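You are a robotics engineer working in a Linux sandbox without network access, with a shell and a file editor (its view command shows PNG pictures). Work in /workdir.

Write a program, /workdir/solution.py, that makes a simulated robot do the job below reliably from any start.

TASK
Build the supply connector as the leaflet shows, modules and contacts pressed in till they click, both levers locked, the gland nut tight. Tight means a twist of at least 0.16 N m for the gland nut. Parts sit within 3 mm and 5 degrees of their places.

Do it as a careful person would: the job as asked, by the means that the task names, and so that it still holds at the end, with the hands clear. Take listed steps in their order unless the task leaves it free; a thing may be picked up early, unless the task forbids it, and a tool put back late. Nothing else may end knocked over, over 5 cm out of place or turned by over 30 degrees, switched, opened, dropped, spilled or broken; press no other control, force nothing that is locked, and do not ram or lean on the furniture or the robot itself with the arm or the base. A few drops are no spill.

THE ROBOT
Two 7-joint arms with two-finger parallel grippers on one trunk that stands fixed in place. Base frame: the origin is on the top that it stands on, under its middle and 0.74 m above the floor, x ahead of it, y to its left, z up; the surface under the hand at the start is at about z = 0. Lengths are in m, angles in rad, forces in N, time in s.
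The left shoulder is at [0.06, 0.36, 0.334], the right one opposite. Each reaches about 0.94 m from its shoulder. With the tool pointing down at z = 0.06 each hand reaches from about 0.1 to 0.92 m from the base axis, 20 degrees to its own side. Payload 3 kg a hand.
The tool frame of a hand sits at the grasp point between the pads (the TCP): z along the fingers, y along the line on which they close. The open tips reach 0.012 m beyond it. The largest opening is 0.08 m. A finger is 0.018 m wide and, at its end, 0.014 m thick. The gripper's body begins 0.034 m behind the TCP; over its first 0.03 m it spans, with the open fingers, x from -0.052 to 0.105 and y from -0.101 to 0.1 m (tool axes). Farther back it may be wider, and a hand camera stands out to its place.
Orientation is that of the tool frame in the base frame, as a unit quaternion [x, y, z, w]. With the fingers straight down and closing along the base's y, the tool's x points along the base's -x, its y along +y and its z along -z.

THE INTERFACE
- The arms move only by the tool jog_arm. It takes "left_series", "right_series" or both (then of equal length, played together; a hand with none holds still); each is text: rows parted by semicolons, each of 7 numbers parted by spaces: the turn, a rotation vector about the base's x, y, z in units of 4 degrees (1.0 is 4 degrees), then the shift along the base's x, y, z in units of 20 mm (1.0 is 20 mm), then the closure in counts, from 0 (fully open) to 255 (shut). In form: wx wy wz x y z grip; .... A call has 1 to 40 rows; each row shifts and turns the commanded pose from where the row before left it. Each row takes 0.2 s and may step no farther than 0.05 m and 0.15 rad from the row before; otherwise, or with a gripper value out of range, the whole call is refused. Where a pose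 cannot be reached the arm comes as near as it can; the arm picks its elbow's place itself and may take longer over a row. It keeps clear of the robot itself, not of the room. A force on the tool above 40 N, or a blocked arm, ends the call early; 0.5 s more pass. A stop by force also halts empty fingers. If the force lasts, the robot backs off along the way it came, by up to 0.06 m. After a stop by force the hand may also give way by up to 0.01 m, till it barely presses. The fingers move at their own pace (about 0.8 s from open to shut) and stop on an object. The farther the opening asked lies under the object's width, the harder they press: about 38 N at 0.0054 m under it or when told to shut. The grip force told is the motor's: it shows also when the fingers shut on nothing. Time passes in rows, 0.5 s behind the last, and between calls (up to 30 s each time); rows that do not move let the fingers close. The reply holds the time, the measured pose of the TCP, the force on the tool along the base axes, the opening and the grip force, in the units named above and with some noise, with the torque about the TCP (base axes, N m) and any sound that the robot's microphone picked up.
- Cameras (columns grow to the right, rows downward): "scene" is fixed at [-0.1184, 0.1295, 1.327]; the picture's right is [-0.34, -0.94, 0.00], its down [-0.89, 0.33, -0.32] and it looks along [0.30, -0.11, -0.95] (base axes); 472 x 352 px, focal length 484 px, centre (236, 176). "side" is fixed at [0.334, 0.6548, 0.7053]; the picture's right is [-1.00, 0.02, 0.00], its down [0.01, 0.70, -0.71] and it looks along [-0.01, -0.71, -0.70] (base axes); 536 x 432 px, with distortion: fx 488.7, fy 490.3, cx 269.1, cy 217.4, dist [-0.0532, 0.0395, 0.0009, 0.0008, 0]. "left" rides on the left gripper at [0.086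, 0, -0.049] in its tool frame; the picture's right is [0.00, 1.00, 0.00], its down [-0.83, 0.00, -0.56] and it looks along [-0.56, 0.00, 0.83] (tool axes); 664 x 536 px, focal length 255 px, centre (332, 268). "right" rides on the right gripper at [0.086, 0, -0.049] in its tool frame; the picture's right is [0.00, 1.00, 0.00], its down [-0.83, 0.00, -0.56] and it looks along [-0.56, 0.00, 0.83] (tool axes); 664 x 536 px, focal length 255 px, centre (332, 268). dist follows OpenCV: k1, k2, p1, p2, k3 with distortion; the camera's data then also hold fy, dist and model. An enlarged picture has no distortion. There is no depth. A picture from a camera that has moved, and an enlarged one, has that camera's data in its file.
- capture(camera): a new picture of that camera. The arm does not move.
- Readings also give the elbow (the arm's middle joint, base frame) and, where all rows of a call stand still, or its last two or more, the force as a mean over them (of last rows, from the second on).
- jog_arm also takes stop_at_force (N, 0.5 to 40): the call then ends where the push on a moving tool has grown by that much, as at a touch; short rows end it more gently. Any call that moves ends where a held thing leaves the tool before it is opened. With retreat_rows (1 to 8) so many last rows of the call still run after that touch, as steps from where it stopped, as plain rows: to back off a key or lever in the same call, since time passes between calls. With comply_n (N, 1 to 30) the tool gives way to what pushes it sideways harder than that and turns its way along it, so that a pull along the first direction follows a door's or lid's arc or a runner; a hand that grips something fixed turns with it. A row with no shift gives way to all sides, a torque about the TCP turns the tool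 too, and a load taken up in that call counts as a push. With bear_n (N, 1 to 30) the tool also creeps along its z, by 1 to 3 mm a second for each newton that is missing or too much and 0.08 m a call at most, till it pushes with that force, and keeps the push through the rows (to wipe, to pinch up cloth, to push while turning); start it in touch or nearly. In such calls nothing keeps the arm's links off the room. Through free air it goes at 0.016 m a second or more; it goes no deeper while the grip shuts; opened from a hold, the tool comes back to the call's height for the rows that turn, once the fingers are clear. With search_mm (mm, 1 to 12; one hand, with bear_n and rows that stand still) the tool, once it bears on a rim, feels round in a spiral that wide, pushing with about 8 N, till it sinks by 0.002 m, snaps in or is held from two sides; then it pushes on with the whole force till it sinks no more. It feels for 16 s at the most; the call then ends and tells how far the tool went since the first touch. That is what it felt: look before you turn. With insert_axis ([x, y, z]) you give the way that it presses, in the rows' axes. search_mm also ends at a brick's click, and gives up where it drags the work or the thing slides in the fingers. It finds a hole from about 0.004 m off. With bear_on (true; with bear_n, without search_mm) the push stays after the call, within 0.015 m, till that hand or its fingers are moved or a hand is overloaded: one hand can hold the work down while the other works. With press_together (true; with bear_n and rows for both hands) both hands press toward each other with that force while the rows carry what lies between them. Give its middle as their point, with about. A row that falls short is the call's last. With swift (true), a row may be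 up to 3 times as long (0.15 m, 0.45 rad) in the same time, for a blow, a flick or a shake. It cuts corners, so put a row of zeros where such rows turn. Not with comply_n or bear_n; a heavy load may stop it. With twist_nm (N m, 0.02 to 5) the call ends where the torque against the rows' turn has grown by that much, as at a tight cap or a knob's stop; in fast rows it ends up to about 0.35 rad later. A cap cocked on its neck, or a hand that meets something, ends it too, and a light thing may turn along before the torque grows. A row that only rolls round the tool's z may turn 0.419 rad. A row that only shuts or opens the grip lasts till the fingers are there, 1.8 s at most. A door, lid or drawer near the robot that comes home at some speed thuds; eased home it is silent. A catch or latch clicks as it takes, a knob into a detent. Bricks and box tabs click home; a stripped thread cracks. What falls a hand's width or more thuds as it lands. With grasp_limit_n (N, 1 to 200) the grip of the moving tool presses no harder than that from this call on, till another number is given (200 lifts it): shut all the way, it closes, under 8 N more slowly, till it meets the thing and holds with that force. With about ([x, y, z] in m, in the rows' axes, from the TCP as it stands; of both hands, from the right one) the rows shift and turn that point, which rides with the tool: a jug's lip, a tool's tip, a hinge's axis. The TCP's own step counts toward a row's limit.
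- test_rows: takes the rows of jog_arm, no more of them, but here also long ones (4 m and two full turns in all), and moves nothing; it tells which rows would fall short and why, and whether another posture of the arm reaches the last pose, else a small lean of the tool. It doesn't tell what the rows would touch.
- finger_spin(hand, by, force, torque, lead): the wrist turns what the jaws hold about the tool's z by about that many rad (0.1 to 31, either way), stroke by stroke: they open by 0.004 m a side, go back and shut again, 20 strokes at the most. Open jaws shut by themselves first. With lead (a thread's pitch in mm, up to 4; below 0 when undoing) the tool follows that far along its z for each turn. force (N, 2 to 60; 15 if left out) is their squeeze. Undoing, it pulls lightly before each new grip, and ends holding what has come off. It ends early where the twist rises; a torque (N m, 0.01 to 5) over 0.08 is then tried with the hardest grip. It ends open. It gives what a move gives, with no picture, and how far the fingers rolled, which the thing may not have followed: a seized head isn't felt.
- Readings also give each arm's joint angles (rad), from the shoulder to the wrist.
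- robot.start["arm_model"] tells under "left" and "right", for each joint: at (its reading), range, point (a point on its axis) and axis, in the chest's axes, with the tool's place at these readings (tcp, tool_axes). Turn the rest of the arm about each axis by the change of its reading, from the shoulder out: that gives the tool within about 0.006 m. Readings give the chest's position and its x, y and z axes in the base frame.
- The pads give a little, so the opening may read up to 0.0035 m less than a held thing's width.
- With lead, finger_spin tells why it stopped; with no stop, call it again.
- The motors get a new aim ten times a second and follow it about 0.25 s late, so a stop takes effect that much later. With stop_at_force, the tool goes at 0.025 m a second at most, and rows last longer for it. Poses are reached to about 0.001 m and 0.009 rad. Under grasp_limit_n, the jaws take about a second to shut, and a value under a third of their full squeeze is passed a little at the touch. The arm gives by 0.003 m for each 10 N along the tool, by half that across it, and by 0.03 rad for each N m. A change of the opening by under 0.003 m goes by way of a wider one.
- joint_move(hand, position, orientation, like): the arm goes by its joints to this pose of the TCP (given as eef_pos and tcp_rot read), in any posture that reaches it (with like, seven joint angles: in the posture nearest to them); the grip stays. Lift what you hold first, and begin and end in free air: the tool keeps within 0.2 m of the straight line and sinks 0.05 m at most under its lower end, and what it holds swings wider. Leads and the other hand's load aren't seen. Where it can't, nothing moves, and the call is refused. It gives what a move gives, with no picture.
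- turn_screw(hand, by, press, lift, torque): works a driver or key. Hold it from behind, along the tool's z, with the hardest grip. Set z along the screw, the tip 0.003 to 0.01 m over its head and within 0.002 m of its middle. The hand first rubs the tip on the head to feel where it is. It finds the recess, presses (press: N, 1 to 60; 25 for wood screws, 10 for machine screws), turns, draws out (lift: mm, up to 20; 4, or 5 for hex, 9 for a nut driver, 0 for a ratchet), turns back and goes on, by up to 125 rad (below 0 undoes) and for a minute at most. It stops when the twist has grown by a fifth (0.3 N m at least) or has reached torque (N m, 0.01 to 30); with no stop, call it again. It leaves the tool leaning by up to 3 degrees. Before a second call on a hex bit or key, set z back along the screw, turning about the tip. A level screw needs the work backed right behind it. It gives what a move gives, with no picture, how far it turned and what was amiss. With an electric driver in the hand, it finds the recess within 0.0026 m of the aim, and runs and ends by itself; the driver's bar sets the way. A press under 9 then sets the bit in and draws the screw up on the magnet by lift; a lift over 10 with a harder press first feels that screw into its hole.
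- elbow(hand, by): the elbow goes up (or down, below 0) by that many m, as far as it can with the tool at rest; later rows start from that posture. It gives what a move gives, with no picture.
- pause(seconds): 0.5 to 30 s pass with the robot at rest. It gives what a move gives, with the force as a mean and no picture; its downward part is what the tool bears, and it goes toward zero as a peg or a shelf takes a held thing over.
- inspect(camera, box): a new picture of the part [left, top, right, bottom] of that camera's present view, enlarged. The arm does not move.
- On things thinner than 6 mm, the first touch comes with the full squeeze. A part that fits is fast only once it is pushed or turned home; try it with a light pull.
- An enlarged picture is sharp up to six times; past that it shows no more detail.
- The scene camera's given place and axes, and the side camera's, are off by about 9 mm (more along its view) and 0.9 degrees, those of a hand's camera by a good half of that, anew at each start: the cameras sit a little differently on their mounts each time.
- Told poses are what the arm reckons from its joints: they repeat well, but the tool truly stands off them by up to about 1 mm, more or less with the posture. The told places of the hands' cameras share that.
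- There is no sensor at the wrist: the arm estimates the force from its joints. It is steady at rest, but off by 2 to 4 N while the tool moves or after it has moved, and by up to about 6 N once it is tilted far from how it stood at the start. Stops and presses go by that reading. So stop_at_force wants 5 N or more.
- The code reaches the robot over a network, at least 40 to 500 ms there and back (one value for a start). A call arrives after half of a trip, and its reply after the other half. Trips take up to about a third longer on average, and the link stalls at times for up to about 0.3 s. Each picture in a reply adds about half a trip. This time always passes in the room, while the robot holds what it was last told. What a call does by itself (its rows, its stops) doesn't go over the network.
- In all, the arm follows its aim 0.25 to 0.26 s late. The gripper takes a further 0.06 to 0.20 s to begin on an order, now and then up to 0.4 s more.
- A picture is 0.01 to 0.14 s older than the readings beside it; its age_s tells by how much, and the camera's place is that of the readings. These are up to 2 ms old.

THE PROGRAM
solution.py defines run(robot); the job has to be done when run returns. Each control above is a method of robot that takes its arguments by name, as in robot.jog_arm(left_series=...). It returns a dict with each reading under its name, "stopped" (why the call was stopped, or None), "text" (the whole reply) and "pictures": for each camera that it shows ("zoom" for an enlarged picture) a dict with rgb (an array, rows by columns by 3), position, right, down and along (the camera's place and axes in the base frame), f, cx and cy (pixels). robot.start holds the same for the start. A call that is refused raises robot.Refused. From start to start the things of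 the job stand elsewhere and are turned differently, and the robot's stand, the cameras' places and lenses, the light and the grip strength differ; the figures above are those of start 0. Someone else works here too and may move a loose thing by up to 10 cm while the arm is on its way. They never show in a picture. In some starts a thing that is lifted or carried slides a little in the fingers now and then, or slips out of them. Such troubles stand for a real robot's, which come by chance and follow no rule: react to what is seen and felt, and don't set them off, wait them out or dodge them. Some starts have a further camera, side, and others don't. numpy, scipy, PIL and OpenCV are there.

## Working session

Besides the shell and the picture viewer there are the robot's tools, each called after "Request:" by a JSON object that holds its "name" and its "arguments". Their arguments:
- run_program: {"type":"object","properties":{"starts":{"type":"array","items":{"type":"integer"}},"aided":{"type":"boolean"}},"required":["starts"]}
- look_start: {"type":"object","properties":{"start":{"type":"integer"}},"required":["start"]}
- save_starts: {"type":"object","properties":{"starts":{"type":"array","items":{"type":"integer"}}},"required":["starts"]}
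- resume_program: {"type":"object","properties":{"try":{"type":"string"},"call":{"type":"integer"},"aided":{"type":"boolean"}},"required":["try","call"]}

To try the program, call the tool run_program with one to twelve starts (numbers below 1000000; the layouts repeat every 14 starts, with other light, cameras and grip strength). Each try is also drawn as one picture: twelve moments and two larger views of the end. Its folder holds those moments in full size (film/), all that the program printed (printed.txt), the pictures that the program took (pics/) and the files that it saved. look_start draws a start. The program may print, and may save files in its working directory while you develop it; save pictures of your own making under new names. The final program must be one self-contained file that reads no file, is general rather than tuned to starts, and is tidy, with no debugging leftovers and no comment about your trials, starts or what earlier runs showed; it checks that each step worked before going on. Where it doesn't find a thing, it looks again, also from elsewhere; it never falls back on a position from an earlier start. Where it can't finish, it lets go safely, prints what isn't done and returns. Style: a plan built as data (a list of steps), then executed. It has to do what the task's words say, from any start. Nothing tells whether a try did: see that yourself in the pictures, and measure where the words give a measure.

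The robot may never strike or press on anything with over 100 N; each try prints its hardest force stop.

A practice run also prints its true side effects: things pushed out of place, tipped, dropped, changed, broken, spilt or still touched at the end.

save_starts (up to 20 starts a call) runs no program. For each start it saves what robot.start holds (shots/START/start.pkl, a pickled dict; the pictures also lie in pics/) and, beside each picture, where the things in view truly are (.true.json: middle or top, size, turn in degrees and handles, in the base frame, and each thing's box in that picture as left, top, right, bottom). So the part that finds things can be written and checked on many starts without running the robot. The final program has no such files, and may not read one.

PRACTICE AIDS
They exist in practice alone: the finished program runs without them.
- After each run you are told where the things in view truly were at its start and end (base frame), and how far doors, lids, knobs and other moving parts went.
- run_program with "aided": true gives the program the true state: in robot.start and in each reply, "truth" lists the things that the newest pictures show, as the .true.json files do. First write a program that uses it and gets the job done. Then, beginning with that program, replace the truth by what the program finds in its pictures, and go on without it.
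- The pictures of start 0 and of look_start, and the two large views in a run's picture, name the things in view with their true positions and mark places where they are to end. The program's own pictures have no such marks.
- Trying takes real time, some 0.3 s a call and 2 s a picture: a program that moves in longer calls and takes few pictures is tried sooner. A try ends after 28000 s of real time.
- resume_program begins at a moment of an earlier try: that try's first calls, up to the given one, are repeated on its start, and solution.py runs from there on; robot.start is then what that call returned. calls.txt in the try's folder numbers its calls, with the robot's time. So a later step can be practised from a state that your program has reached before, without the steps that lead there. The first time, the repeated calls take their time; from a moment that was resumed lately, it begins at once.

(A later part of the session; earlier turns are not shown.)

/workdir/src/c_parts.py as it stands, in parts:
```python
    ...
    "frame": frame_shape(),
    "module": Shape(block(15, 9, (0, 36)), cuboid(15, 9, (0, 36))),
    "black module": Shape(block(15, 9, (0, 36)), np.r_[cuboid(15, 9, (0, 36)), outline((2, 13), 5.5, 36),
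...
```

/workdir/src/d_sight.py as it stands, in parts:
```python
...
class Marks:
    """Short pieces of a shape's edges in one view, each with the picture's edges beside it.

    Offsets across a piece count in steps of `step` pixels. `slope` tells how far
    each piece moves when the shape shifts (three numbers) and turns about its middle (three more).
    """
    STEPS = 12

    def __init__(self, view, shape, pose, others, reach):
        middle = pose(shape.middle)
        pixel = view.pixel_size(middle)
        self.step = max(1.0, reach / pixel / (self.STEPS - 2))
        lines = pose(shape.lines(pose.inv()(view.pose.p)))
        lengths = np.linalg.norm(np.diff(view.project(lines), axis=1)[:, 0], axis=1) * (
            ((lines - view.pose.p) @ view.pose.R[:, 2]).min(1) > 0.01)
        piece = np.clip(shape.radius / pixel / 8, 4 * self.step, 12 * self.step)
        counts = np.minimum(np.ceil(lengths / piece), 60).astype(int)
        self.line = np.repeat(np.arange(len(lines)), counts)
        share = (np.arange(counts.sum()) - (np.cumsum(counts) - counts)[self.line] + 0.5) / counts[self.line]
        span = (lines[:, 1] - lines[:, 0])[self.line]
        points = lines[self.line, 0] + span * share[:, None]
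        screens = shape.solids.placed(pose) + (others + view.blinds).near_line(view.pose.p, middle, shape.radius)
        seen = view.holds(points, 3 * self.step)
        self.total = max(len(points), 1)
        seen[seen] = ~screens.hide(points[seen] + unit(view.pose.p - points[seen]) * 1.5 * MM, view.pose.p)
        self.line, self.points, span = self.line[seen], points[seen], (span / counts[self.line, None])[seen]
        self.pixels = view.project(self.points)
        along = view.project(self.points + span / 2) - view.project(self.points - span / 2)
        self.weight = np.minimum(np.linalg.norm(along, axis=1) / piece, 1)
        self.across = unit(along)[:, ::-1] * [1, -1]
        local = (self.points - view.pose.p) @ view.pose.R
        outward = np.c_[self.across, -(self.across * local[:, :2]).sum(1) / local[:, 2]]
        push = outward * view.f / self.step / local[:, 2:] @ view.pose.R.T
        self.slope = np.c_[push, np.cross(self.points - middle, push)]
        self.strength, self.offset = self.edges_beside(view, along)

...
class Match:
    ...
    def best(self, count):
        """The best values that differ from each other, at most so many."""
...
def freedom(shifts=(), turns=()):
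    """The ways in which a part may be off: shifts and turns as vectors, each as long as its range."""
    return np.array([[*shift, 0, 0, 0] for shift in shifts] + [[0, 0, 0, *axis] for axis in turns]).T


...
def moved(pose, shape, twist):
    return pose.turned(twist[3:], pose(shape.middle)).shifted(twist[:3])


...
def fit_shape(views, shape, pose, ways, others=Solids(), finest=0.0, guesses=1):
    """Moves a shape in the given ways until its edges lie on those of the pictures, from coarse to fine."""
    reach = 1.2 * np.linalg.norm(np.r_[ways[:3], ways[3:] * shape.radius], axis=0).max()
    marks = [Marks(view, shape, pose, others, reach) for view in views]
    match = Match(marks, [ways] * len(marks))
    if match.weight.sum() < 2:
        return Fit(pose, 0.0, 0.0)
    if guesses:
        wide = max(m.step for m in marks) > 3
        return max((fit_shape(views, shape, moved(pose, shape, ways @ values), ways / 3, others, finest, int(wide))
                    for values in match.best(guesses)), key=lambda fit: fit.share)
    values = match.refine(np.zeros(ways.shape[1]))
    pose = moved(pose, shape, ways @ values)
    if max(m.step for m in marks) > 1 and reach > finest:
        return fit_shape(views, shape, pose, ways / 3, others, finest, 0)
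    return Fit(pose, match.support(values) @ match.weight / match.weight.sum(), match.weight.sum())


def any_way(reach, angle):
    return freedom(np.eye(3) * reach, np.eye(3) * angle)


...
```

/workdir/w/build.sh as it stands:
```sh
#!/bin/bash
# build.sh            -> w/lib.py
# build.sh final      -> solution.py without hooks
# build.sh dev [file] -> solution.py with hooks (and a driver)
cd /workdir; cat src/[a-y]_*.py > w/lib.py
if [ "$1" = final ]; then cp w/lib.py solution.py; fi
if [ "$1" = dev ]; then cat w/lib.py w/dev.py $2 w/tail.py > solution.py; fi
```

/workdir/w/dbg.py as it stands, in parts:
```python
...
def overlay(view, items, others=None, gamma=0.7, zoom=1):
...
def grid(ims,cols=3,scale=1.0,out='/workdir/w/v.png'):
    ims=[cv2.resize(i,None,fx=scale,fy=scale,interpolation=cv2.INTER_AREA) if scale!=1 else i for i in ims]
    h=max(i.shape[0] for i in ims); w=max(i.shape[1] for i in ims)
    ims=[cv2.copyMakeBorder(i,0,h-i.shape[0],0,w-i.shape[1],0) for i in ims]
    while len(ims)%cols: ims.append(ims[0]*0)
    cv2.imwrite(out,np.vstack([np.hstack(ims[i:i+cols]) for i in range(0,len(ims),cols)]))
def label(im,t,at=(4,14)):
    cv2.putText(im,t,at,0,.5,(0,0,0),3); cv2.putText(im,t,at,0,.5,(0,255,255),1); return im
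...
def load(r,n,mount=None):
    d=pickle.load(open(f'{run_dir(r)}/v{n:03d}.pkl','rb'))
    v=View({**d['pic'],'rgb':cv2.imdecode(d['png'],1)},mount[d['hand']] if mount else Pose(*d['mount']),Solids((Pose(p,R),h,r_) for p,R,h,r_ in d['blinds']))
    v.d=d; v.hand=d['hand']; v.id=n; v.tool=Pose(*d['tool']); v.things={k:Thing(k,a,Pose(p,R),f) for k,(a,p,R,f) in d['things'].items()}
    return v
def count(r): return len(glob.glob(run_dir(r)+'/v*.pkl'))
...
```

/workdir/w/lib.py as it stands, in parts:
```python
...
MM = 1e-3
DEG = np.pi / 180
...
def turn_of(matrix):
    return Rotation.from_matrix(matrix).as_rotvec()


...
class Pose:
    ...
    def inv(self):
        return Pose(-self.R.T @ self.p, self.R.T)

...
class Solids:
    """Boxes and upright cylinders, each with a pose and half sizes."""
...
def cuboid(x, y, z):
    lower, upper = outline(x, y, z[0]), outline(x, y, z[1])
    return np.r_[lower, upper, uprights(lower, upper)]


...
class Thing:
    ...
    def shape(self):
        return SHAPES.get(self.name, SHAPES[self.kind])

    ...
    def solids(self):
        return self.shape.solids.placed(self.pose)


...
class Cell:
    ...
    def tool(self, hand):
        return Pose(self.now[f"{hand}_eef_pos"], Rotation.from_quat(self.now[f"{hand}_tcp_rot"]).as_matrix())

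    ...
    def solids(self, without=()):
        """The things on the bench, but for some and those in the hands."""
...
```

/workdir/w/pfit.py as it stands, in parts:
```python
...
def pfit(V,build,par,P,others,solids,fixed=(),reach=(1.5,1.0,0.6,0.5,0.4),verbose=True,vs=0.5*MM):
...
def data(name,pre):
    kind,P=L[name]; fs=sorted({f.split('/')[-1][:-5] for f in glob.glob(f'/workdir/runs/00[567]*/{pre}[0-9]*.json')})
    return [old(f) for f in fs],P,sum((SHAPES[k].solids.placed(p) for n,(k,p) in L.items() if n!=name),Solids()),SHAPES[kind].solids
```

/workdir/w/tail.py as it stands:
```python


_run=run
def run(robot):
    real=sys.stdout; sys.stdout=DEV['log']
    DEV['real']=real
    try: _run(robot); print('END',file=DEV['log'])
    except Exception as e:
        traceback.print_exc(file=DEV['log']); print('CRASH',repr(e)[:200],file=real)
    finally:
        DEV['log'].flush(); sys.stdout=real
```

```bash
cd /workdir; grep -v '^     view\|inspect' runs/018_start0/calls.log | sed 's/ q \[.*\]//' | cut -c1-330 | sed -n 8,200p
```

```text
9 t=17.0 joint_move left {} p [250.9  -5.8 182.2] F [0.6, -0.8, 0.3] open 79.9 g 0.0 
calib left [-0.2961 -2.6475  4.0694] [-0.2868  0.2876 -0.0022] [254.88  19.99  -0.14] yaw -0.44 tilt 0.00 0.3002602862167207
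11 t=20.8 joint_move left {} p [523.6  54.2 496. ] F [1.1, 1.5, -1.1] open 79.9 g 0.1 
12 t=22.8 joint_move left {} p [533.9 360.3 847.5] F [0.1, 1.5, -0.5] open 79.9 g 0.1 
13 t=26.1 joint_move right {} p [566.  -77.8 490.3] F [0.7, -0.1, 0.1] open 79.9 g 0.1 
14 t=28.3 joint_move right {} p [304.6  32.5 175.8] F [-0.3, 0.6, 2.3] open 79.9 g 0.0 
16 t=31.5 joint_move right {} p [268.8  68.7 176.1] F [0.3, -0.1, 0.4] open 79.9 g 0.1 
18 t=35.1 joint_move right {} p [247.8  41.2 183.7] F [0.2, 1.1, 0.6] open 79.9 g 0.1 
calib right [ 3.8445 -1.4998 -1.8633] [0.4049 0.0062 0.1913] [255.35  20.09   0.8 ] yaw -0.07 tilt 0.00 0.26466061472594155
move frame right [ 0.  0. 25.] yaw -90.00 tilt 180.00 0.12 0.0546 [255.35  20.09  40.8 ] yaw -0.07 tilt 0.00
20 t=38.1 jog_arm right {'right_series': 1} p [247.7  41.2 183.6] F [0.0, 1.0, 0.8] open 55.1 g 0.2  
21 t=40.2 joint_move right {} p [367.8  81.3  80.3] F [0.1, -1.4, 0.7] open 55.1 g 0.0 
loose frame [368.17  82.7    0.  ] yaw 10.59 tilt 0.00 moved [0.4071 0.6295 0.    ] 0.5002576409744842 296.18418507925776
23 t=42.2 jog_arm right {'right_series': 1} p [368.1  81.9  63.8] F [0.6, -0.1, 2.8] open 55.1 g 0.1  
24 t=43.4 jog_arm right {'right_series': 1} p [368.4  82.7  63.9] F [0.7, -0.7, 2.7] open 55.1 g 0.0  
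25 t=46.1 jog_arm right {'right_series': 8, 'stop_at_force': 8} p [368.4  82.1  24.5] F [0.4, 0.5, 1.4] open 55.1 g 0.1  
26 t=47.5 jog_arm right {'right_series': 1} p [368.4  82.3  24.8] F [0.8, 0.2, 1.2] open 37.4 g 38.5  
gripped 37.400000000000006 (np.float64(0.0005051213644401836), np.float64(0.0029035093567801283))
27 t=49.2 jog_arm right {'right_series': 4} p [368.3  82.   80. ] F [0.8, 1.2, 0.4] open 37.4 g 38.2  
held frame moved [ 0.1648 -0.837  -1.3481] [0.0356 0.0055 0.1142] 0.6324491735057337 326.71490274078224
29 t=52.6 joint_move right {} p [255.3  19.9 103.9] F [-0.3, 1.3, 0.9] open 37.4 g 38.1 
held frame moved [-0.3823  0.3558  0.4951] [ 0.0546 -0.0996 -0.0418] 0.632139781917382 326.1814923079428
host housing [255.44  20.62   0.99] yaw 0.07 tilt 0.00 moved [0.088  0.5316 0.1955] 0.6625223281079546 237.32940708843913
32 t=55.6 jog_arm right {'right_series': 2} p [255.4  20.3  85.4] F [0.7, 0.3, 1.0] open 37.4 g 38.2  
33 t=56.8 jog_arm right {'right_series': 1} p [255.7  20.   86.1] F [0.6, 0.1, 0.9] open 37.4 g 37.6  
34 t=58.0 jog_arm right {'right_series': 1} p [254.3  20.5  85.9] F [0.4, -0.1, 0.6] open 37.4 g 38.4  
held frame moved [ 0.4863 -0.1488 -0.3716] [-0.3208  0.027  -0.0069] 0.6284286139613722 325.2320065413875
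host housing [255.28  20.33   1.16] yaw 0.09 tilt 0.00 moved [-0.0744  0.2384  0.3592] 0.6401716814809219 226.1850589609852
37 t=60.7 jog_arm right {'right_series': 1} p [254.4  20.5  76.7] F [0.3, -0.8, 1.1] open 37.4 g 37.6  
38 t=61.9 jog_arm right {'right_series': 1} p [254.6  20.4  76.8] F [0.5, -0.7, 0.9] open 37.4 g 38.2  
F0 [ 0.5 -0.7  0.9]
39 t=64.5 jog_arm right {'right_series': 7, 'stop_at_force': 8} p [255.2  20.   64.4] F [-1.0, 0.2, 1.9] open 37.4 g 37.9  stopped in row 7 (right hand): the force on the tool changed by as much as was asked; the commanded pose now lies on the row's line, as far along as the tool got
in stopped in row 7 (right hand): the force on the tool changed by as much as was asked; the commanded pose now lies on the row's line, as far along as the tool got [ 0.4586 -0.1741 -0.3352] [-1.   0.2  1.9]
40 t=65.9 jog_arm right {'right_series': 1} p [255.2  20.   64.4] F [-0.6, 0.4, 1.5] open 44.6 g 0.2  
41 t=67.7 jog_arm right {'right_series': 4} p [255.2  19.7 124.1] F [-0.2, 0.7, 0.0] open 44.6 g 0.1  
seated frame [255.31  20.08  41.07] yaw 0.11 tilt 0.00 [ 0.035  -0.2519 -0.089 ] 0.721845954087718
move beige module right [ 0.   0.  30.5] yaw -90.00 tilt 180.00 0.0 0.046 [255.19  71.83  44.16] yaw 0.09 tilt 0.00
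43 t=71.7 jog_arm right {'right_series': 1} p [255.1  20.  124.1] F [-0.6, 0.4, 0.3] open 46.4 g 0.1  
44 t=74.8 joint_move right {} p [371.2 259.6  85.3] F [-0.3, 0.8, 3.1] open 46.4 g 0.1 
loose beige module [371.72 258.62   0.  ] yaw -74.73 tilt 0.00 moved [ 0.7228 -0.3776  0.    ] 0.4897397414470536 137.3757681536156
46 t=76.8 jog_arm right {'right_series': 1} p [372.5 259.6  69. ] F [0.7, 0.4, 2.7] open 46.4 g 0.0  
47 t=77.9 jog_arm right {'right_series': 1} p [371.3 258.   68.7] F [1.8, 0.6, 2.0] open 46.4 g 0.0  
48 t=79.1 jog_arm right {'right_series': 1} p [370.9 258.1  68.9] F [1.6, 0.2, 1.8] open 46.4 g 0.0  
49 t=81.7 jog_arm right {'right_series': 8, 'stop_at_force': 8} p [371.5 258.3  31.2] F [0.4, -0.5, 1.3] open 46.4 g 0.1  
50 t=83.3 jog_arm right {'right_series': 1} p [371.  258.5  31.2] F [0.5, 0.1, 1.1] open 29.2 g 37.7  
gripped 29.2 (np.float64(0.001013616282487217), np.float64(0.004595920379152526))
51 t=85.0 jog_arm right {'right_series': 4} p [371.8 258.5  86.4] F [0.2, 1.7, 1.0] open 29.2 g 38.1  
held beige module moved [ 0.4869  0.267  -0.7127] [-0.6383  1.6977 -0.5427] 0.5551688955774733 142.8065733745125
53 t=88.8 joint_move right {} p [255.9  71.9 126.8] F [1.4, 1.1, 1.4] open 29.2 g 37.7 
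held beige module moved [-0.1695 -0.3647 -0.1268] [ 0.5514 -2.3117  1.1857] 0.6619420487383157 141.28156046581412
host frame [255.43  19.78  41.29] yaw 0.10 tilt 0.00 moved [ 0.1521 -0.5511  0.1321] 0.7818640583168471 272.86770413107945
56 t=92.0 jog_arm right {'right_series': 3} p [255.2  71.7 101.8] F [-1.1, 0.5, 0.8] open 29.2 g 37.4  
57 t=93.1 jog_arm right {'right_series': 1} p [255.1  70.5 101.5] F [-0.7, 0.9, 0.4] open 29.2 g 37.6  
58 t=94.3 jog_arm right {'right_series': 1} p [255.4  71.3 101.1] F [-0.3, 0.5, 0.3] open 29.2 g 38.1  
held beige module moved [-2.9172  0.0989  1.2421] [0.1042 1.6735 0.0419] 0.6048624047259753 137.77696037579983
host frame [255.53  20.12  40.88] yaw 0.10 tilt 0.00 moved [ 0.2496 -0.2097 -0.2736] 0.7741032181436874 249.38735076721014
61 t=97.0 jog_arm right {'right_series': 1} p [255.4  68.2  93.9] F [0.2, 0.9, 1.9] open 29.2 g 38.5  
62 t=98.2 jog_arm right {'right_series': 1} p [255.6  68.3  92.7] F [0.6, 0.7, 1.7] open 29.2 g 38.1  
63 t=99.4 jog_arm right {'right_series': 1} p [255.6  68.4  94. ] F [0.5, 0.8, 1.4] open 29.2 g 38.2  
F0 [0.5 0.8 1.4]
64 t=101.7 jog_arm right {'right_series': 11, 'stop_at_force': 8} p [256.   68.3  87.7] F [1.9, 1.8, 1.8] open 29.2 g 38.0  stopped in row 6 (right hand): the force on the tool changed by as much as was asked; the commanded pose now lies on the row's line, as far along as the tool got
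in stopped in row 6 (right hand): the force on the tool changed by as much as was asked; the commanded pose now lies on the row's line, as far along as the tool got [ 0.5948  0.2625 12.2838] [1.9 1.8 1.8]
65 t=103.9 jog_arm right {'right_series': 6, 'bear_n': 12} p [255.5  69.6  83.3] F [2.5, 4.9, 4.8] open 29.2 g 37.7  
bear 12 [0.0948 1.5625 7.8838] [2.5 4.9 4.8]
66 t=106.0 jog_arm right {'right_series': 6, 'bear_n': 18} p [255.7  70.   74. ] F [-2.0, 1.3, 16.4] open 29.2 g 37.9  heard: snap
bear 18 [ 0.2948  1.9625 -1.4162] [-2.   1.3 16.4]
67 t=108.2 jog_arm right {'right_series': 6, 'bear_n': 25} p [255.9  70.1  73.8] F [-3.1, -1.2, 24.7] open 29.2 g 38.0  
bear 25 [ 0.4948  2.0625 -1.6162] [-3.1 -1.2 24.7]
68 t=110.3 jog_arm right {'right_series': 1} p [255.9  70.   74. ] F [0.6, 0.0, 0.8] open 36.4 g 0.1  
69 t=112.1 jog_arm right {'right_series': 4} p [256.1  68.1 124. ] F [0.2, -0.3, 0.2] open 36.4 g 0.0  
seated beige module [256.09  70.6   43.61] yaw 0.35 tilt 0.00 [ 0.6551 -1.0178 -0.2756] 0.5299274882933951
move blue module left [ 0.   0.  30.5] yaw -90.00 tilt 180.00 0.0 0.046 [255.23  51.23  44.16] yaw -179.91 tilt 0.00
71 t=116.5 joint_move right {} p [575.4 -44.2 460.1] F [1.8, -0.3, 0.2] open 36.4 g 0.0 
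72 t=118.4 joint_move right {} p [ 533.8 -360.5  848.1] F [0.2, -0.5, -0.2] open 36.4 g 0.1 
73 t=120.7 jog_arm left {'left_series': 1} p [534.8 360.2 847.1] F [0.9, -0.6, -0.6] open 46.1 g 0.0  
74 t=122.6 joint_move left {} p [616.3 170.5 638.8] F [1.4, 0.8, -1.4] open 46.1 g 0.0 
75 t=125.2 joint_move left {} p [555.5  -1.4 414.8] F [0.3, 0.7, -0.8] open 46.1 g 0.1 
76 t=127.2 joint_move left {} p [373.6 -99.  217.3] F [0.5, -0.8, -0.5] open 46.1 g 0.1 
77 t=129.8 joint_move left {} p [131.6 -83.5  85.6] F [0.8, 0.4, 0.2] open 46.1 g 0.1 
loose blue module [130.61 -84.4    0.  ] yaw 51.13 tilt 0.00 moved [-0.3877 -0.4031  0.    ] 0.5616632234545009 140.94647745032518
79 t=131.7 jog_arm left {'left_series': 1} p [131.3 -84.   69. ] F [-0.3, -0.7, -0.8] open 46.1 g 0.0  
80 t=133.0 jog_arm left {'left_series': 1} p [130.3 -84.7  69.1] F [-0.8, -1.3, -1.2] open 46.1 g 0.2  
81 t=136.4 jog_arm left {'left_series': 8, 'stop_at_force': 8} p [130.4 -83.3  30.3] F [1.3, -0.3, 0.9] open 46.1 g 0.0  
82 t=138.2 jog_arm left {'left_series': 1} p [130.4 -83.4  30.3] F [1.4, -0.8, 0.7] open 29.2 g 37.9  
gripped 29.2 (np.float64(0.0010446495459289784), np.float64(0.002070089686386259))
83 t=139.9 jog_arm left {'left_series': 4} p [130.5 -83.1  85.5] F [0.1, -1.9, -1.3] open 29.2 g 37.7  
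held blue module moved [-3.1088 -0.6632  1.2889] [-0.2281 -1.5055  0.4723] 0.6002909671023977 138.70035379447575
85 t=143.7 joint_move left {} p [255.7  53.5 127.7] F [-1.1, 0.1, 0.5] open 29.2 g 38.3 
held blue module moved [-0.376  -0.4816 -0.5528] [0.4998 2.3835 0.8856] 0.6211328162910271 134.60537989775386
host frame [254.71  19.31  40.33] yaw -0.60 tilt 0.00 moved [-0.5706 -1.0213 -0.8277] 0.7142013516042119 158.40579634099976
88 t=146.8 jog_arm left {'left_series': 3} p [255.5  53.1 101.4] F [-0.2, -0.6, -0.5] open 29.2 g 38.2  
held blue module moved [ 3.4647 -0.3756 -0.8736] [-0.4435 -1.5571 -1.0399] 0.7805820740587367 105.99535870743686
host frame [254.35  20.07  40.27] yaw -0.51 tilt 0.00 moved [-0.9273 -0.2555 -0.8827] 0.6785374770632114 104.04537482683648
91 t=149.5 jog_arm left {'left_series': 1} p [255.4  49.7  91.4] F [0.2, -1.3, -0.8] open 29.2 g 38.1  
92 t=150.7 jog_arm left {'left_series': 1} p [255.7  50.9  91.3] F [0.5, -1.9, -0.2] open 29.2 g 37.2  
93 t=151.8 jog_arm left {'left_series': 1} p [255.4  49.8  91.3] F [0.4, -2.0, -0.3] open 29.2 g 38.2  
F0 [ 0.4 -2.  -0.3]
94 t=154.0 jog_arm left {'left_series': 11, 'stop_at_force': 8} p [255.3  49.3  85.7] F [0.3, 0.5, 0.8] open 29.2 g 37.6  stopped in row 6 (left hand): the force on the tool changed by as much as was asked; the commanded pose now lies on the row's line, as far along as the tool got
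in stopped in row 6 (left hand): the force on the tool changed by as much as was asked; the commanded pose now lies on the row's line, as far along as the tool got [-0.2276 -0.7474 12.2804] [0.3 0.5 0.8]
95 t=156.1 jog_arm left {'left_series': 6, 'bear_n': 12} p [255.3  49.5  77. ] F [-2.1, 1.9, 8.2] open 29.2 g 38.3  
bear 12 [-0.2276 -0.5474  3.5804] [-2.1  1.9  8.2]
96 t=158.3 jog_arm left {'left_series': 6, 'bear_n': 18} p [255.3  49.6  73. ] F [-3.1, 5.1, 17.7] open 29.2 g 37.5  heard: snap
bear 18 [-0.2276 -0.4474 -0.4196] [-3.1  5.1 17.7]
97 t=160.5 jog_arm left {'left_series': 6, 'bear_n': 25} p [255.3  49.5  72.9] F [-4.9, 7.1, 26.4] open 29.2 g 38.0  
bear 25 [-0.2276 -0.5474 -0.5196] [-4.9  7.1 26.4]
98 t=162.7 jog_arm left {'left_series': 1} p [255.2  49.6  73.2] F [0.7, -0.1, 0.8] open 36.4 g 0.1  
99 t=164.5 jog_arm left {'left_series': 4} p [254.9  49.7 126.9] F [0.6, -0.8, -0.5] open 36.4 g 0.0  
seated blue module [255.53  49.99  42.46] yaw 179.39 tilt 0.00 [ 0.9023 -0.9772 -0.811 ] 0.8322724868849214
move black module right [ 0.   0.  30.5] yaw 90.00 tilt 180.00 0.0 0.046 [255.26  30.63  44.16] yaw -179.91 tilt 0.00
101 t=169.2 joint_move left {} p [539.2  71.4 453.7] F [0.7, -0.4, -1.5] open 36.4 g 0.1 
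102 t=172.1 joint_move left {} p [535.3 359.2 846.8] F [1.2, 0.0, 0.3] open 36.4 g 0.2 
103 t=173.5 jog_arm right {'right_series': 1} p [ 535.2 -359.6  847.1] F [-0.6, 0.1, 1.3] open 46.4 g 0.0  
104 t=175.3 joint_move right {} p [ 636.9 -186.4  662.1] F [0.1, 0.4, 1.4] open 46.4 g 0.0 
105 t=177.7 joint_move right {} p [616.7  -6.1 453.8] F [1.0, 0.8, -0.1] open 46.4 g 0.0 
106 t=179.3 joint_move right {} p [481.4 133.4 251.1] F [-0.8, -1.1, 1.7] open 46.4 g 0.1 
107 t=181.7 joint_move right {} p [264.  189.6  85.7] F [0.4, 0.0, 1.3] open 46.4 g 0.1 
loose black module [264.  189.6   0. ] yaw 95.69 tilt 0.00 moved [ 0.9973 -0.404   0.    ] 0.3820182493871526 204.82892264817417
109 t=184.4 jog_arm right {'right_series': 1} p [263.8 189.9  69.1] F [0.9, 0.2, 0.5] open 46.4 g 0.0  
110 t=187.0 jog_arm right {'right_series': 8, 'stop_at_force': 8} p [263.7 189.9  30.6] F [-0.2, 0.8, 0.9] open 46.4 g 0.2  
111 t=188.6 jog_arm right {'right_series': 1} p [263.8 189.8  30.7] F [-0.2, 0.9, 0.8] open 29.9 g 38.1  
gripped 29.9 (np.float64(0.0003472085675310409), np.float64(0.003899827519888476))
112 t=190.3 jog_arm right {'right_series': 4} p [263.8 189.7  85.9] F [-0.2, 0.2, 0.9] open 29.9 g 38.3  
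held black module moved [ 0.8145 -0.266  -1.0807] [-0.1328  0.0718 -0.2889] 0.5959059645643163 204.6724344838869
114 t=193.1 joint_move right {} p [391.2 197.1 155.8] F [0.9, 1.5, 0.0] open 29.9 g 38.0 
115 t=196.1 joint_move right {} p [254.9  31.  125.8] F [0.5, -0.8, 0.6] open 29.9 g 37.9 
held black module moved [-0.791   0.0838 -0.1022] [0.0753 0.1532 0.1375] 0.5490539896345357 199.81353072790137
host frame [256.29  19.59  40.94] yaw -0.10 tilt 0.00 moved [ 1.0164 -0.7409 -0.2131] 0.756527704128795 241.28049278192037
118 t=199.2 jog_arm right {'right_series': 3} p [256.   30.3 100.7] F [0.3, 0.2, 2.0] open 29.9 g 37.4  
119 t=200.4 jog_arm right {'right_series': 1} p [255.8  28.8 100.8] F [0.8, 0.1, 1.6] open 29.9 g 38.3  
120 t=201.6 jog_arm right {'right_series': 1} p [256.2  29.9 100.6] F [1.5, -0.8, 1.6] open 29.9 g 37.9  
held black module moved [ 0.3317  0.0546 -0.0055] [-0.0662 -0.0647 -0.2231] 0.569865227903818 200.5148617153662
host frame [256.23  19.73  40.84] yaw -0.06 tilt 0.00 moved [ 0.9551 -0.5944 -0.3112] 0.70739252094768 217.63574944479075
123 t=204.3 jog_arm right {'right_series': 1} p [256.   30.   92.1] F [1.6, -0.1, 2.0] open 29.9 g 38.4  
124 t=205.5 jog_arm right {'right_series': 1} p [256.6  30.4  91. ] F [1.6, 0.0, 1.5] open 29.9 g 37.9  
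125 t=206.7 jog_arm right {'right_series': 1} p [254.9  30.2  91.3] F [1.4, -0.1, 1.4] open 29.9 g 37.7  
F0 [ 1.4 -0.1  1.4]
126 t=209.6 jog_arm right {'right_series': 11, 'stop_at_force': 8} p [255.4  30.1  78.4] F [0.9, -0.7, 2.0] open 29.9 g 38.4  stopped in row 10 (right hand): the force on the tool changed by as much as was asked; the commanded pose now lies on the row's line, as far along as the tool got
in stopped in row 10 (right hand): the force on the tool changed by as much as was asked; the commanded pose now lies on the row's line, as far along as the tool got [-0.4707 -0.0842  5.0442] [ 0.9 -0.7  2. ]
127 t=211.8 jog_arm right {'right_series': 6, 'bear_n': 12} p [255.6  30.5  76. ] F [-0.2, -2.8, 8.9] open 29.9 g 38.0  
bear 12 [-0.2707  0.3158  2.6442] [-0.2 -2.8  8.9]
128 t=213.9 jog_arm right {'right_series': 6, 'bear_n': 18} p [255.9  31.   73. ] F [-1.2, -2.8, 16.3] open 29.9 g 37.9  heard: snap
bear 18 [ 0.0293  0.8158 -0.3558] [-1.2 -2.8 16.3]
129 t=216.1 jog_arm right {'right_series': 6, 'bear_n': 25} p [256.   31.1  72.9] F [-2.7, -5.0, 25.0] open 29.9 g 38.2  
bear 25 [ 0.1293  0.9158 -0.4558] [-2.7 -5.  25. ]
130 t=218.4 jog_arm right {'right_series': 1} p [256.1  31.3  73.1] F [0.8, 0.4, 2.1] open 35.6 g 0.1  
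131 t=220.2 jog_arm right {'right_series': 4} p [255.5  30.  125.5] F [1.3, 0.4, -0.2] open 35.6 g 0.1  
seated black module [256.6   28.22  46.36] yaw 179.52 tilt 0.00 [ 0.3591 -1.8175  2.5166] 0.2684543533544586
END
```

```bash
cd /workdir/w && cat > t10.py <<'EOF'
from dbg import *
import sys
r=sys.argv[1]; ims=[]
vs=[load(r,n) for n in range(1,count(r)+1)]
for v,nx in zip(vs,vs[1:]):
    if v.d['caller'][-1]=='look_in_hand' and (len(sys.argv)<3 or any(a in v.d['load'][0] for a in sys.argv[2].split(','))):
        name,p,R=nx.d['load'] or v.d['load']; t=v.things[name]
        ims.append(label(overlay(v,[(t.shape,v.tool*Pose(p,R))]),str(v.id)))
grid(ims[:12],4,.72)
EOF
python t10.py 018
```

```text
(no output)
```

View /workdir/w/v.png

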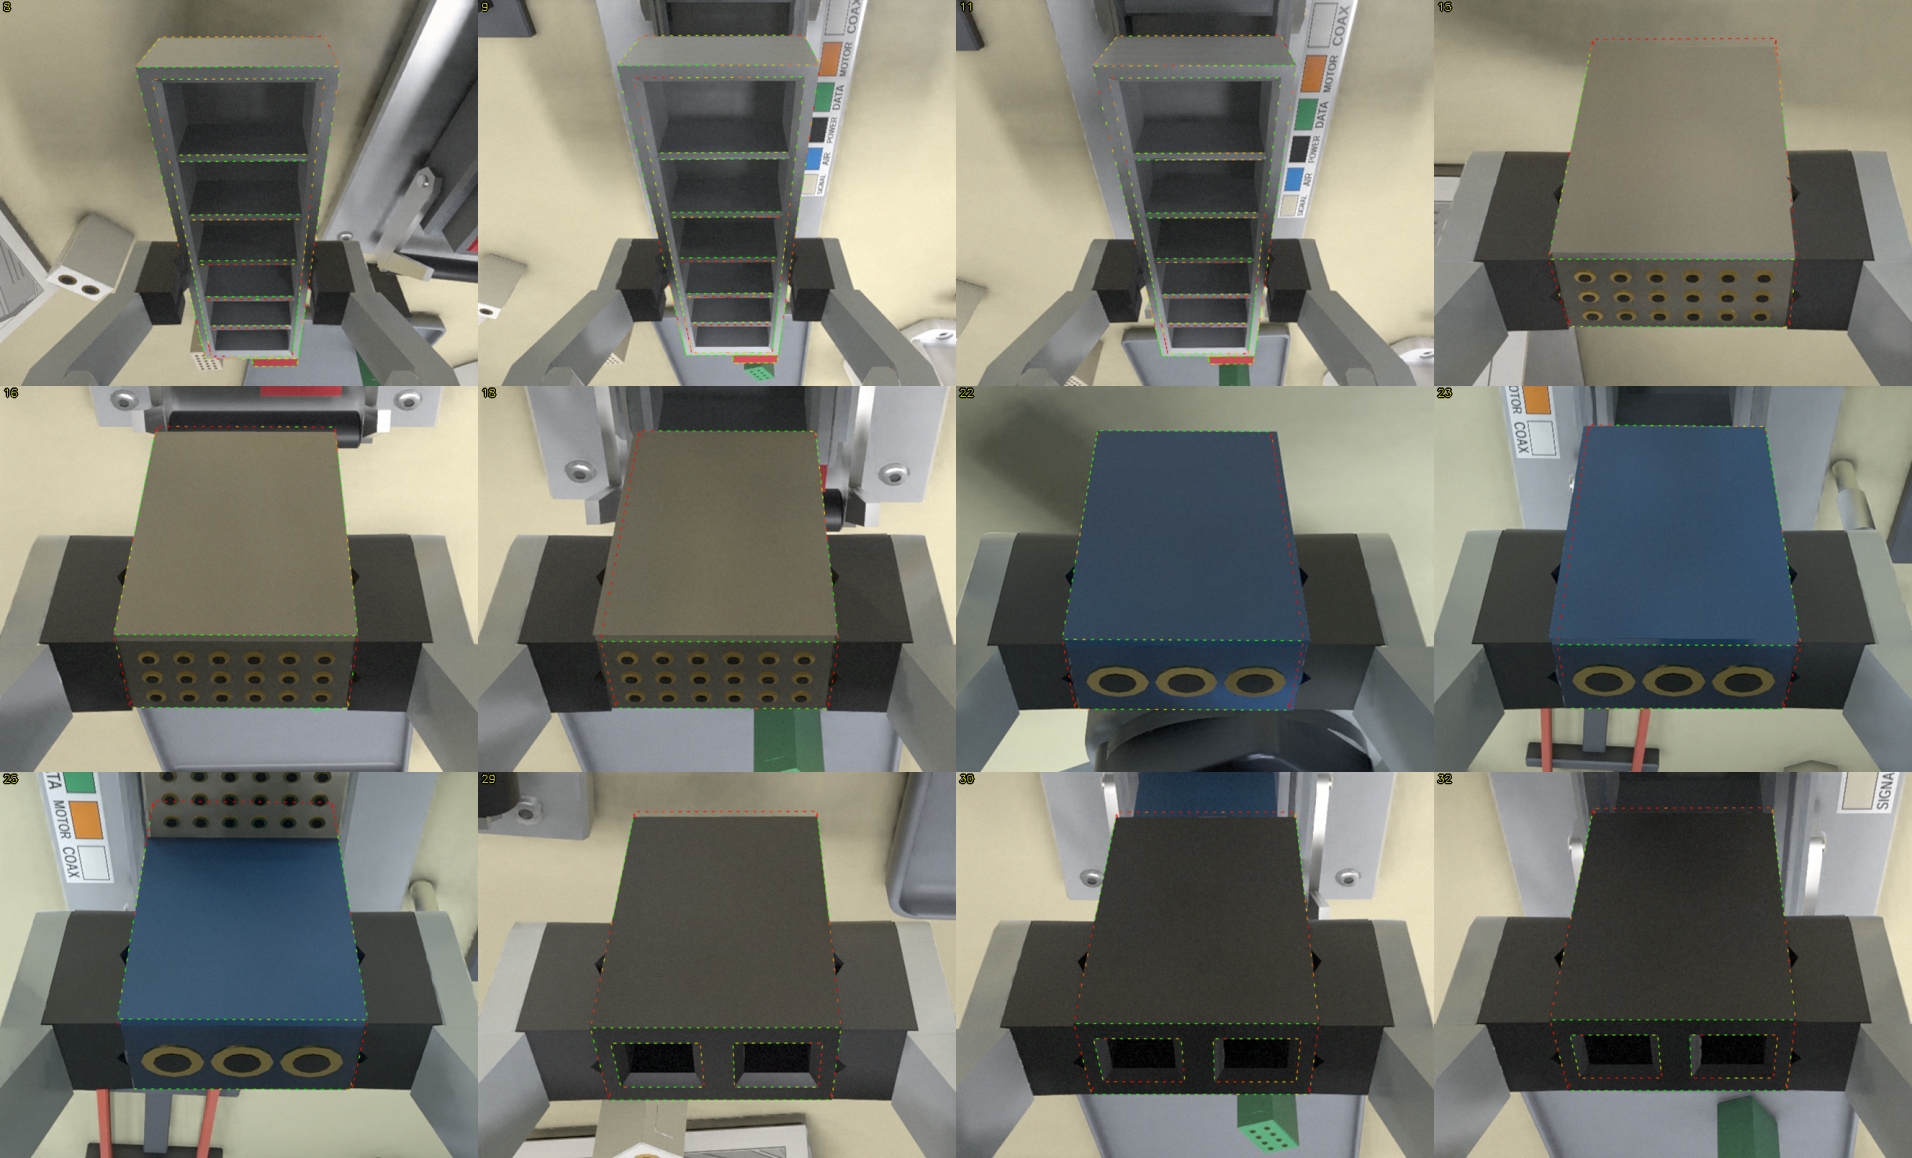

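```bash
cd /workdir/w && cat > t9.py <<'EOF'
from pfit import *
ims=[]
def go(name,pre,build,par,show=(0,1),fixed=(),solids=None):
    V,P,o,s=data(name,pre); print(name,end=': '); S,Ps=pfit(V,build,par,P,o,solids or s,fixed)
    for i in show: ims.append(overlay(V[i],[(S,Ps[i])],o))
def mod(a,b,h,z0): return cuboid(a,b,(z0,h)),()
for c in ('beige','white','green','black','blue','orange'): go(c+' module',c,mod,dict(a=15,b=9,h=36,z0=1.0),(1,2),('h',))
grid(ims,4,.72)
EOF
python t9.py
```

```text
beige module: a=15.06(0.04) b=8.99(0.03) z0=0.94(0.14) | share 0.60 mean view shift [0.   0.   0.19] sd [0.27 0.39 0.08]
white module: a=15.09(0.04) b=9.06(0.03) z0=1.19(0.14) | share 0.73 mean view shift [-0.    0.    0.07] sd [0.2  0.14 0.28]
green module: a=15.10(0.04) b=9.07(0.03) z0=0.61(0.30) | share 0.90 mean view shift [0. 0. 0.] sd [0.1  0.14 0.01]
black module: a=15.04(0.04) b=9.04(0.03) z0=0.99(0.15) | share 0.83 mean view shift [-0.   -0.    0.24] sd [0.52 0.67 0.13]
blue module: Traceback (most recent call last):
  File "/workdir/w/t9.py", line 7, in <module>
    for c in ('beige','white','green','black','blue','orange'): go(c+' module',c,mod,dict(a=15,b=9,h=36,z0=1.0),(1,2),('h',))
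                                                                ~~^^^^^^^^^^^^^^^^^^^^^^^^^^^^^^^^^^^^^^^^^^^^^^^^^^^^^^^^^^^
  File "/workdir/w/t9.py", line 4, in go
    V,P,o,s=data(name,pre); print(name,end=': '); S,Ps=pfit(V,build,par,P,o,solids or s,fixed)
                                                       ~~~~^^^^^^^^^^^^^^^^^^^^^^^^^^^^^^^^^^^
  File "/workdir/w/pfit.py", line 6, in pfit
    S=shape(par); P=fit_shape(V,S,P,on_the_level(.005,4*DEG),others,finest=.002).pose
                    ~~~~~~~~~^^^^^^^^^^^^^^^^^^^^^^^^^^^^^^^^^^^^^^^^^^^^^^^^^^^
  File "/workdir/w/lib.py", line 590, in fit_shape
    match = Match(marks, [ways] * len(marks))
  File "/workdir/w/lib.py", line 525, in __init__
    self.slope = np.concatenate([m.slope @ freedom for m, freedom in zip(marks, freedoms)])
                 ~~~~~~~~~~~~~~^^^^^^^^^^^^^^^^^^^^^^^^^^^^^^^^^^^^^^^^^^^^^^^^^^^^^^^^^^^^
ValueError: need at least one array to concatenate
```

View /workdir/w/v.png

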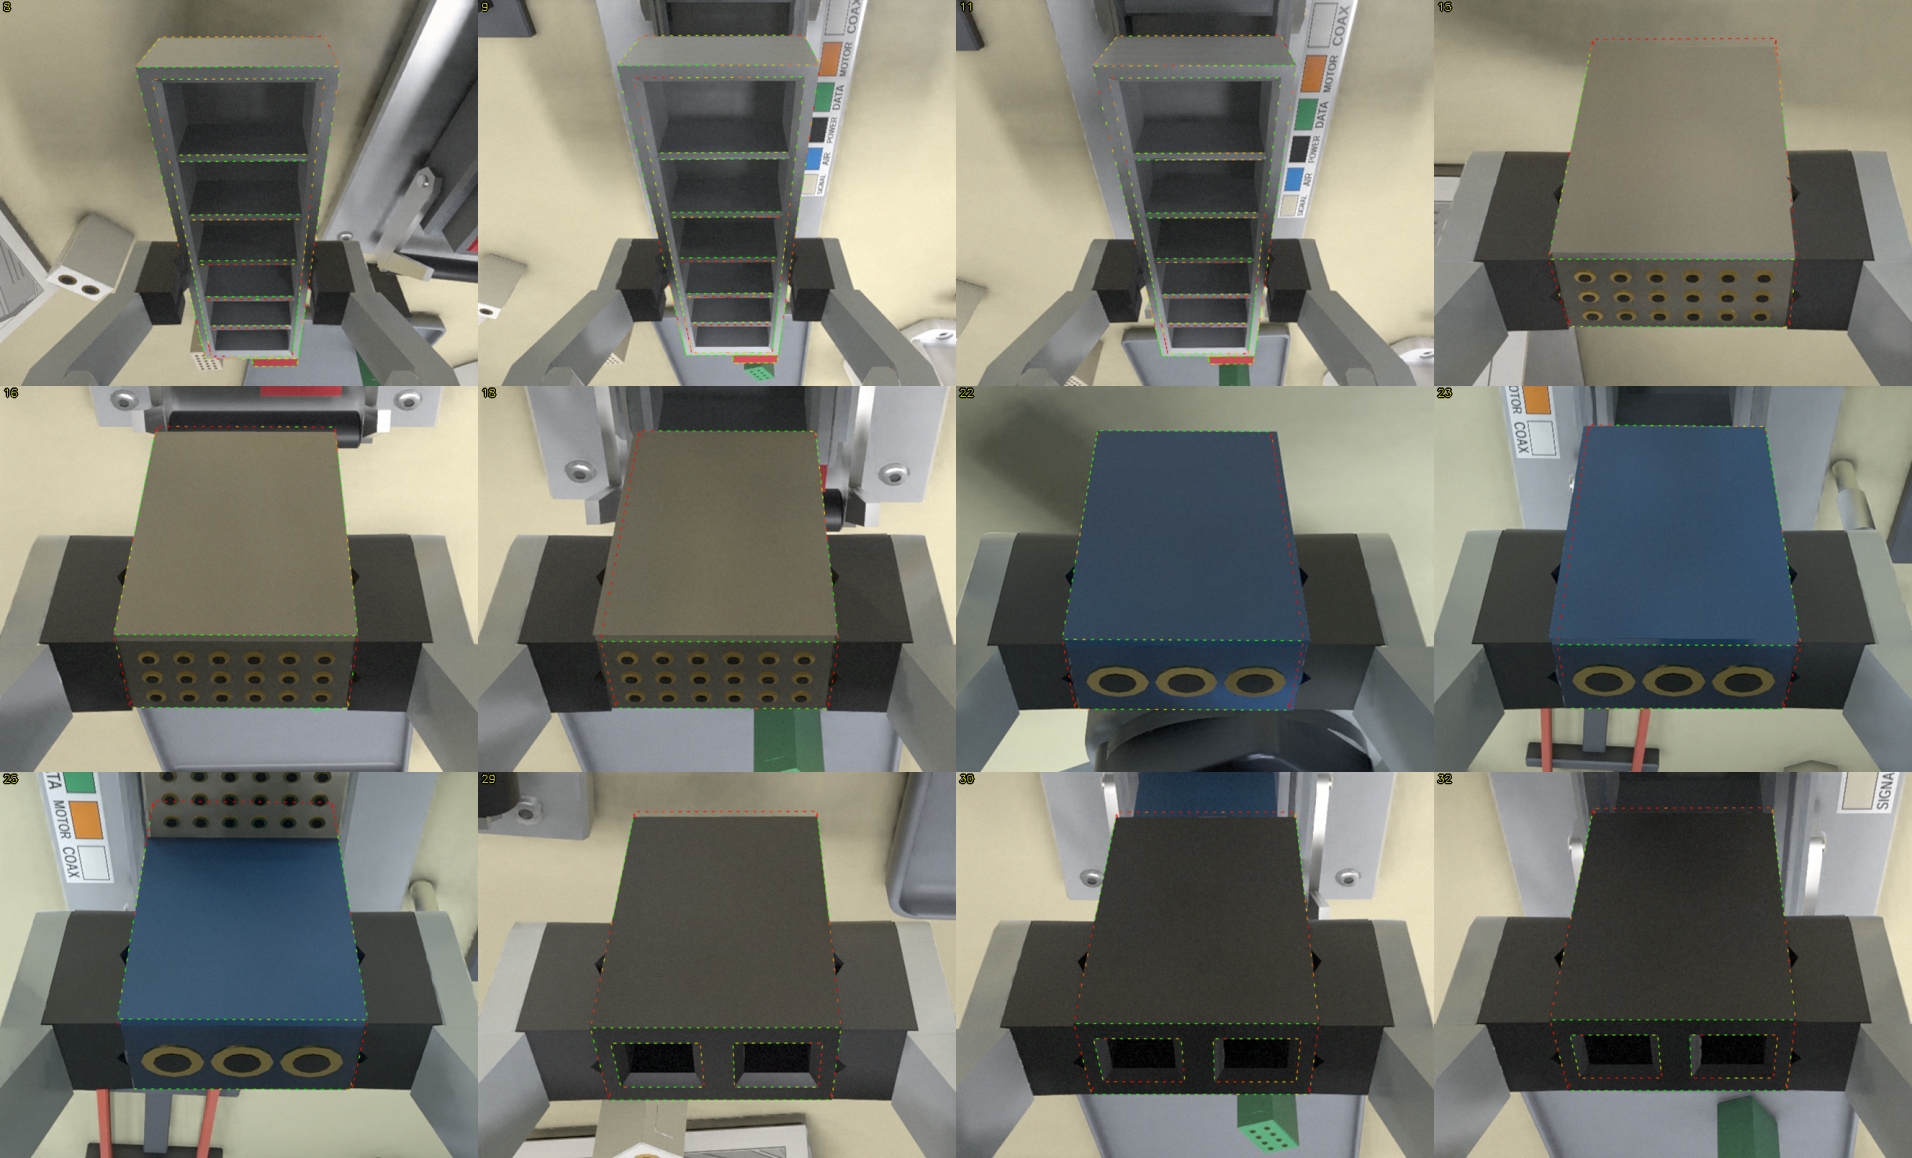

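```bash
cd /workdir && python - <<'EOF'
p='src/c_parts.py'; s=open(p).read()
s=s.replace("cuboid(15, 9, (0, 36))","cuboid(15, 9, (1.2, 36))")
open(p,'w').write(s)
p='src/d_sight.py'; s=open(p).read()
s=s.replace('''    STEPS = 12
''','''    STEPS = 12
    FINEST = 0.18 * MM
''')
s=s.replace('''        self.step = max(1.0, reach / pixel / (self.STEPS - 2))
''','''        least = max(1.0, self.FINEST / pixel)
        self.step = max(least, reach / pixel / (self.STEPS - 2))
        self.coarseness = self.step / least
''')
s=s.replace("max(m.step for m in marks) > 3","coarseness > 3").replace("max(m.step for m in marks) > 1","coarseness > 1")
s=s.replace('''    if guesses:
        wide = coarseness > 3
        return max((fit_shape(views, shape, moved(pose, shape, ways @ values), ways / 3, others, finest, int(wide))
                    for values in match.best(guesses)), key=lambda fit: fit.share)''','''    coarseness = max(m.coarseness for m in marks)
    if guesses:
        return max((fit_shape(views, shape, moved(pose, shape, ways @ values), ways / 3, others, finest, coarseness > 3)
                    for values in match.best(guesses)), key=lambda fit: fit.share)''')
open(p,'w').write(s)
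EOF
w/build.sh; cd w; cat > t11.py <<'EOF'
from dbg import *
import sys
r=sys.argv[1]; ims=[]
vs=[load(r,n) for n in range(1,count(r)+1)]
first={}
for v in vs:
    if v.d['caller'][-1]=='look_in_hand':
        name,p,R=v.d['load']; thing=v.things[name]; held=first.setdefault(name,Pose(p,R)); tool=v.tool
        others=sum((t.solids() for t in v.things.values() if t is not thing),Solids())
        slides = freedom(tool.R.T * np.array([[5], [1], [5]]) * MM, [tool.R[:, 1] * 7 * DEG])
        fit = fit_shape([v], thing.shape, tool * held, slides, others, guesses=2)
        fit = fit_shape([v], thing.shape, fit.pose, any_way(0.7 * MM, 0.7 * DEG), others, guesses=0)
        now = tool.inv() * fit.pose
        print(v.id,name,(now(thing.shape.middle) - held(thing.shape.middle)) * 1e3,'foot',(now.p-held.p)*1e3, turn_of(now.R @ held.R.T) / DEG, round(fit.share,2))
        ims.append(label(overlay(v,[(thing.shape,fit.pose)],others),str(v.id)))
grid(ims[:12],4,.72)
EOF
python t11.py 018
```

```text
Traceback (most recent call last):
  File "/workdir/w/t11.py", line 11, in <module>
    fit = fit_shape([v], thing.shape, tool * held, slides, others, guesses=2)
  File "/workdir/w/lib.py", line 598, in fit_shape
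    return max((fit_shape(views, shape, moved(pose, shape, ways @ values), ways / 3, others, finest, coarseness > 3)
  File "/workdir/w/lib.py", line 598, in <genexpr>
    return max((fit_shape(views, shape, moved(pose, shape, ways @ values), ways / 3, others, finest, coarseness > 3)
                ~~~~~~~~~^^^^^^^^^^^^^^^^^^^^^^^^^^^^^^^^^^^^^^^^^^^^^^^^^^^^^^^^^^^^^^^^^^^^^^^^^^^^^^^^^^^^^^^^^^^
  File "/workdir/w/lib.py", line 599, in fit_shape
    for values in match.best(guesses)), key=lambda fit: fit.share)
                  ~~~~~~~~~~^^^^^^^^^
  File "/workdir/w/lib.py", line 566, in best
    return kept[:count]
           ~~~~^^^^^^^^
TypeError: slice indices must be integers or None or have an __index__ method
```

```bash
cd /workdir && python - <<'EOF'
p='src/d_sight.py'; s=open(p).read()
s=s.replace('''        return max((fit_shape(views, shape, moved(pose, shape, ways @ values), ways / 3, others, finest, coarseness > 3)
                    for values in match.best(guesses)), key=lambda fit: fit.share)''','''        fits = [fit_shape(views, shape, moved(pose, shape, ways @ values), ways / 3, others, finest, int(coarseness > 3))
                for values in match.best(guesses)]
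        return max(fits, key=lambda fit: fit.share)''')
open(p,'w').write(s)
EOF
w/build.sh; cd w; python t11.py 018
```

```text
8 frame [ 0.1648 -0.837  -1.3481] foot [ 0.1657 -0.8346 -1.3485] [0.0356 0.0055 0.1142] 0.63
9 frame [-0.2188 -0.4757 -0.8518] foot [-0.2336 -0.4866 -0.8453] [ 0.0991 -0.0943  0.066 ] 0.63
11 frame [ 0.2703 -0.629  -1.2275] foot [ 0.2597 -0.5887 -1.2228] [-0.2274 -0.0678  0.0653] 0.63
15 beige module [-0.4457  0.0756 -0.2865] foot [ 0.0215  0.2941 -0.2949] [-0.6792  1.4358 -0.4265] 0.63
16 beige module [ 0.4722 -0.0553 -0.8791] foot [ 0.3192  0.004  -0.8797] [-0.1835 -0.4699  0.3349] 0.79
18 beige module [ 0.1075 -0.3227 -0.7931] foot [-0.056  -0.2567 -0.7938] [-0.2039 -0.5027  0.2772] 0.69
22 blue module [-1.0036 -0.2108  0.4   ] foot [-1.3072 -0.1312  0.3974] [-0.2481 -0.9334  0.4009] 0.79
23 blue module [-1.1662 -1.521  -0.2218] foot [-0.6838 -1.4479 -0.2287] [-0.2229  1.4867  0.1693] 0.72
25 blue module [-0.0625 -1.5492 -0.0923] foot [-0.2497 -1.517  -0.0932] [-0.1009 -0.5755  0.4102] 0.8
29 black module [ 0.7835 -0.2656 -1.0555] foot [ 0.8247 -0.2138 -1.0558] [-0.1607  0.1261 -0.2838] 0.73
30 black module [-0.0016 -0.1781 -1.1513] foot [ 0.0972 -0.1427 -1.1518] [-0.11    0.3036 -0.2251] 0.66
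32 black module [ 0.3139 -0.1282 -1.1585] foot [ 0.3834 -0.0843 -1.1589] [-0.1364  0.2129 -0.3469] 0.65
```

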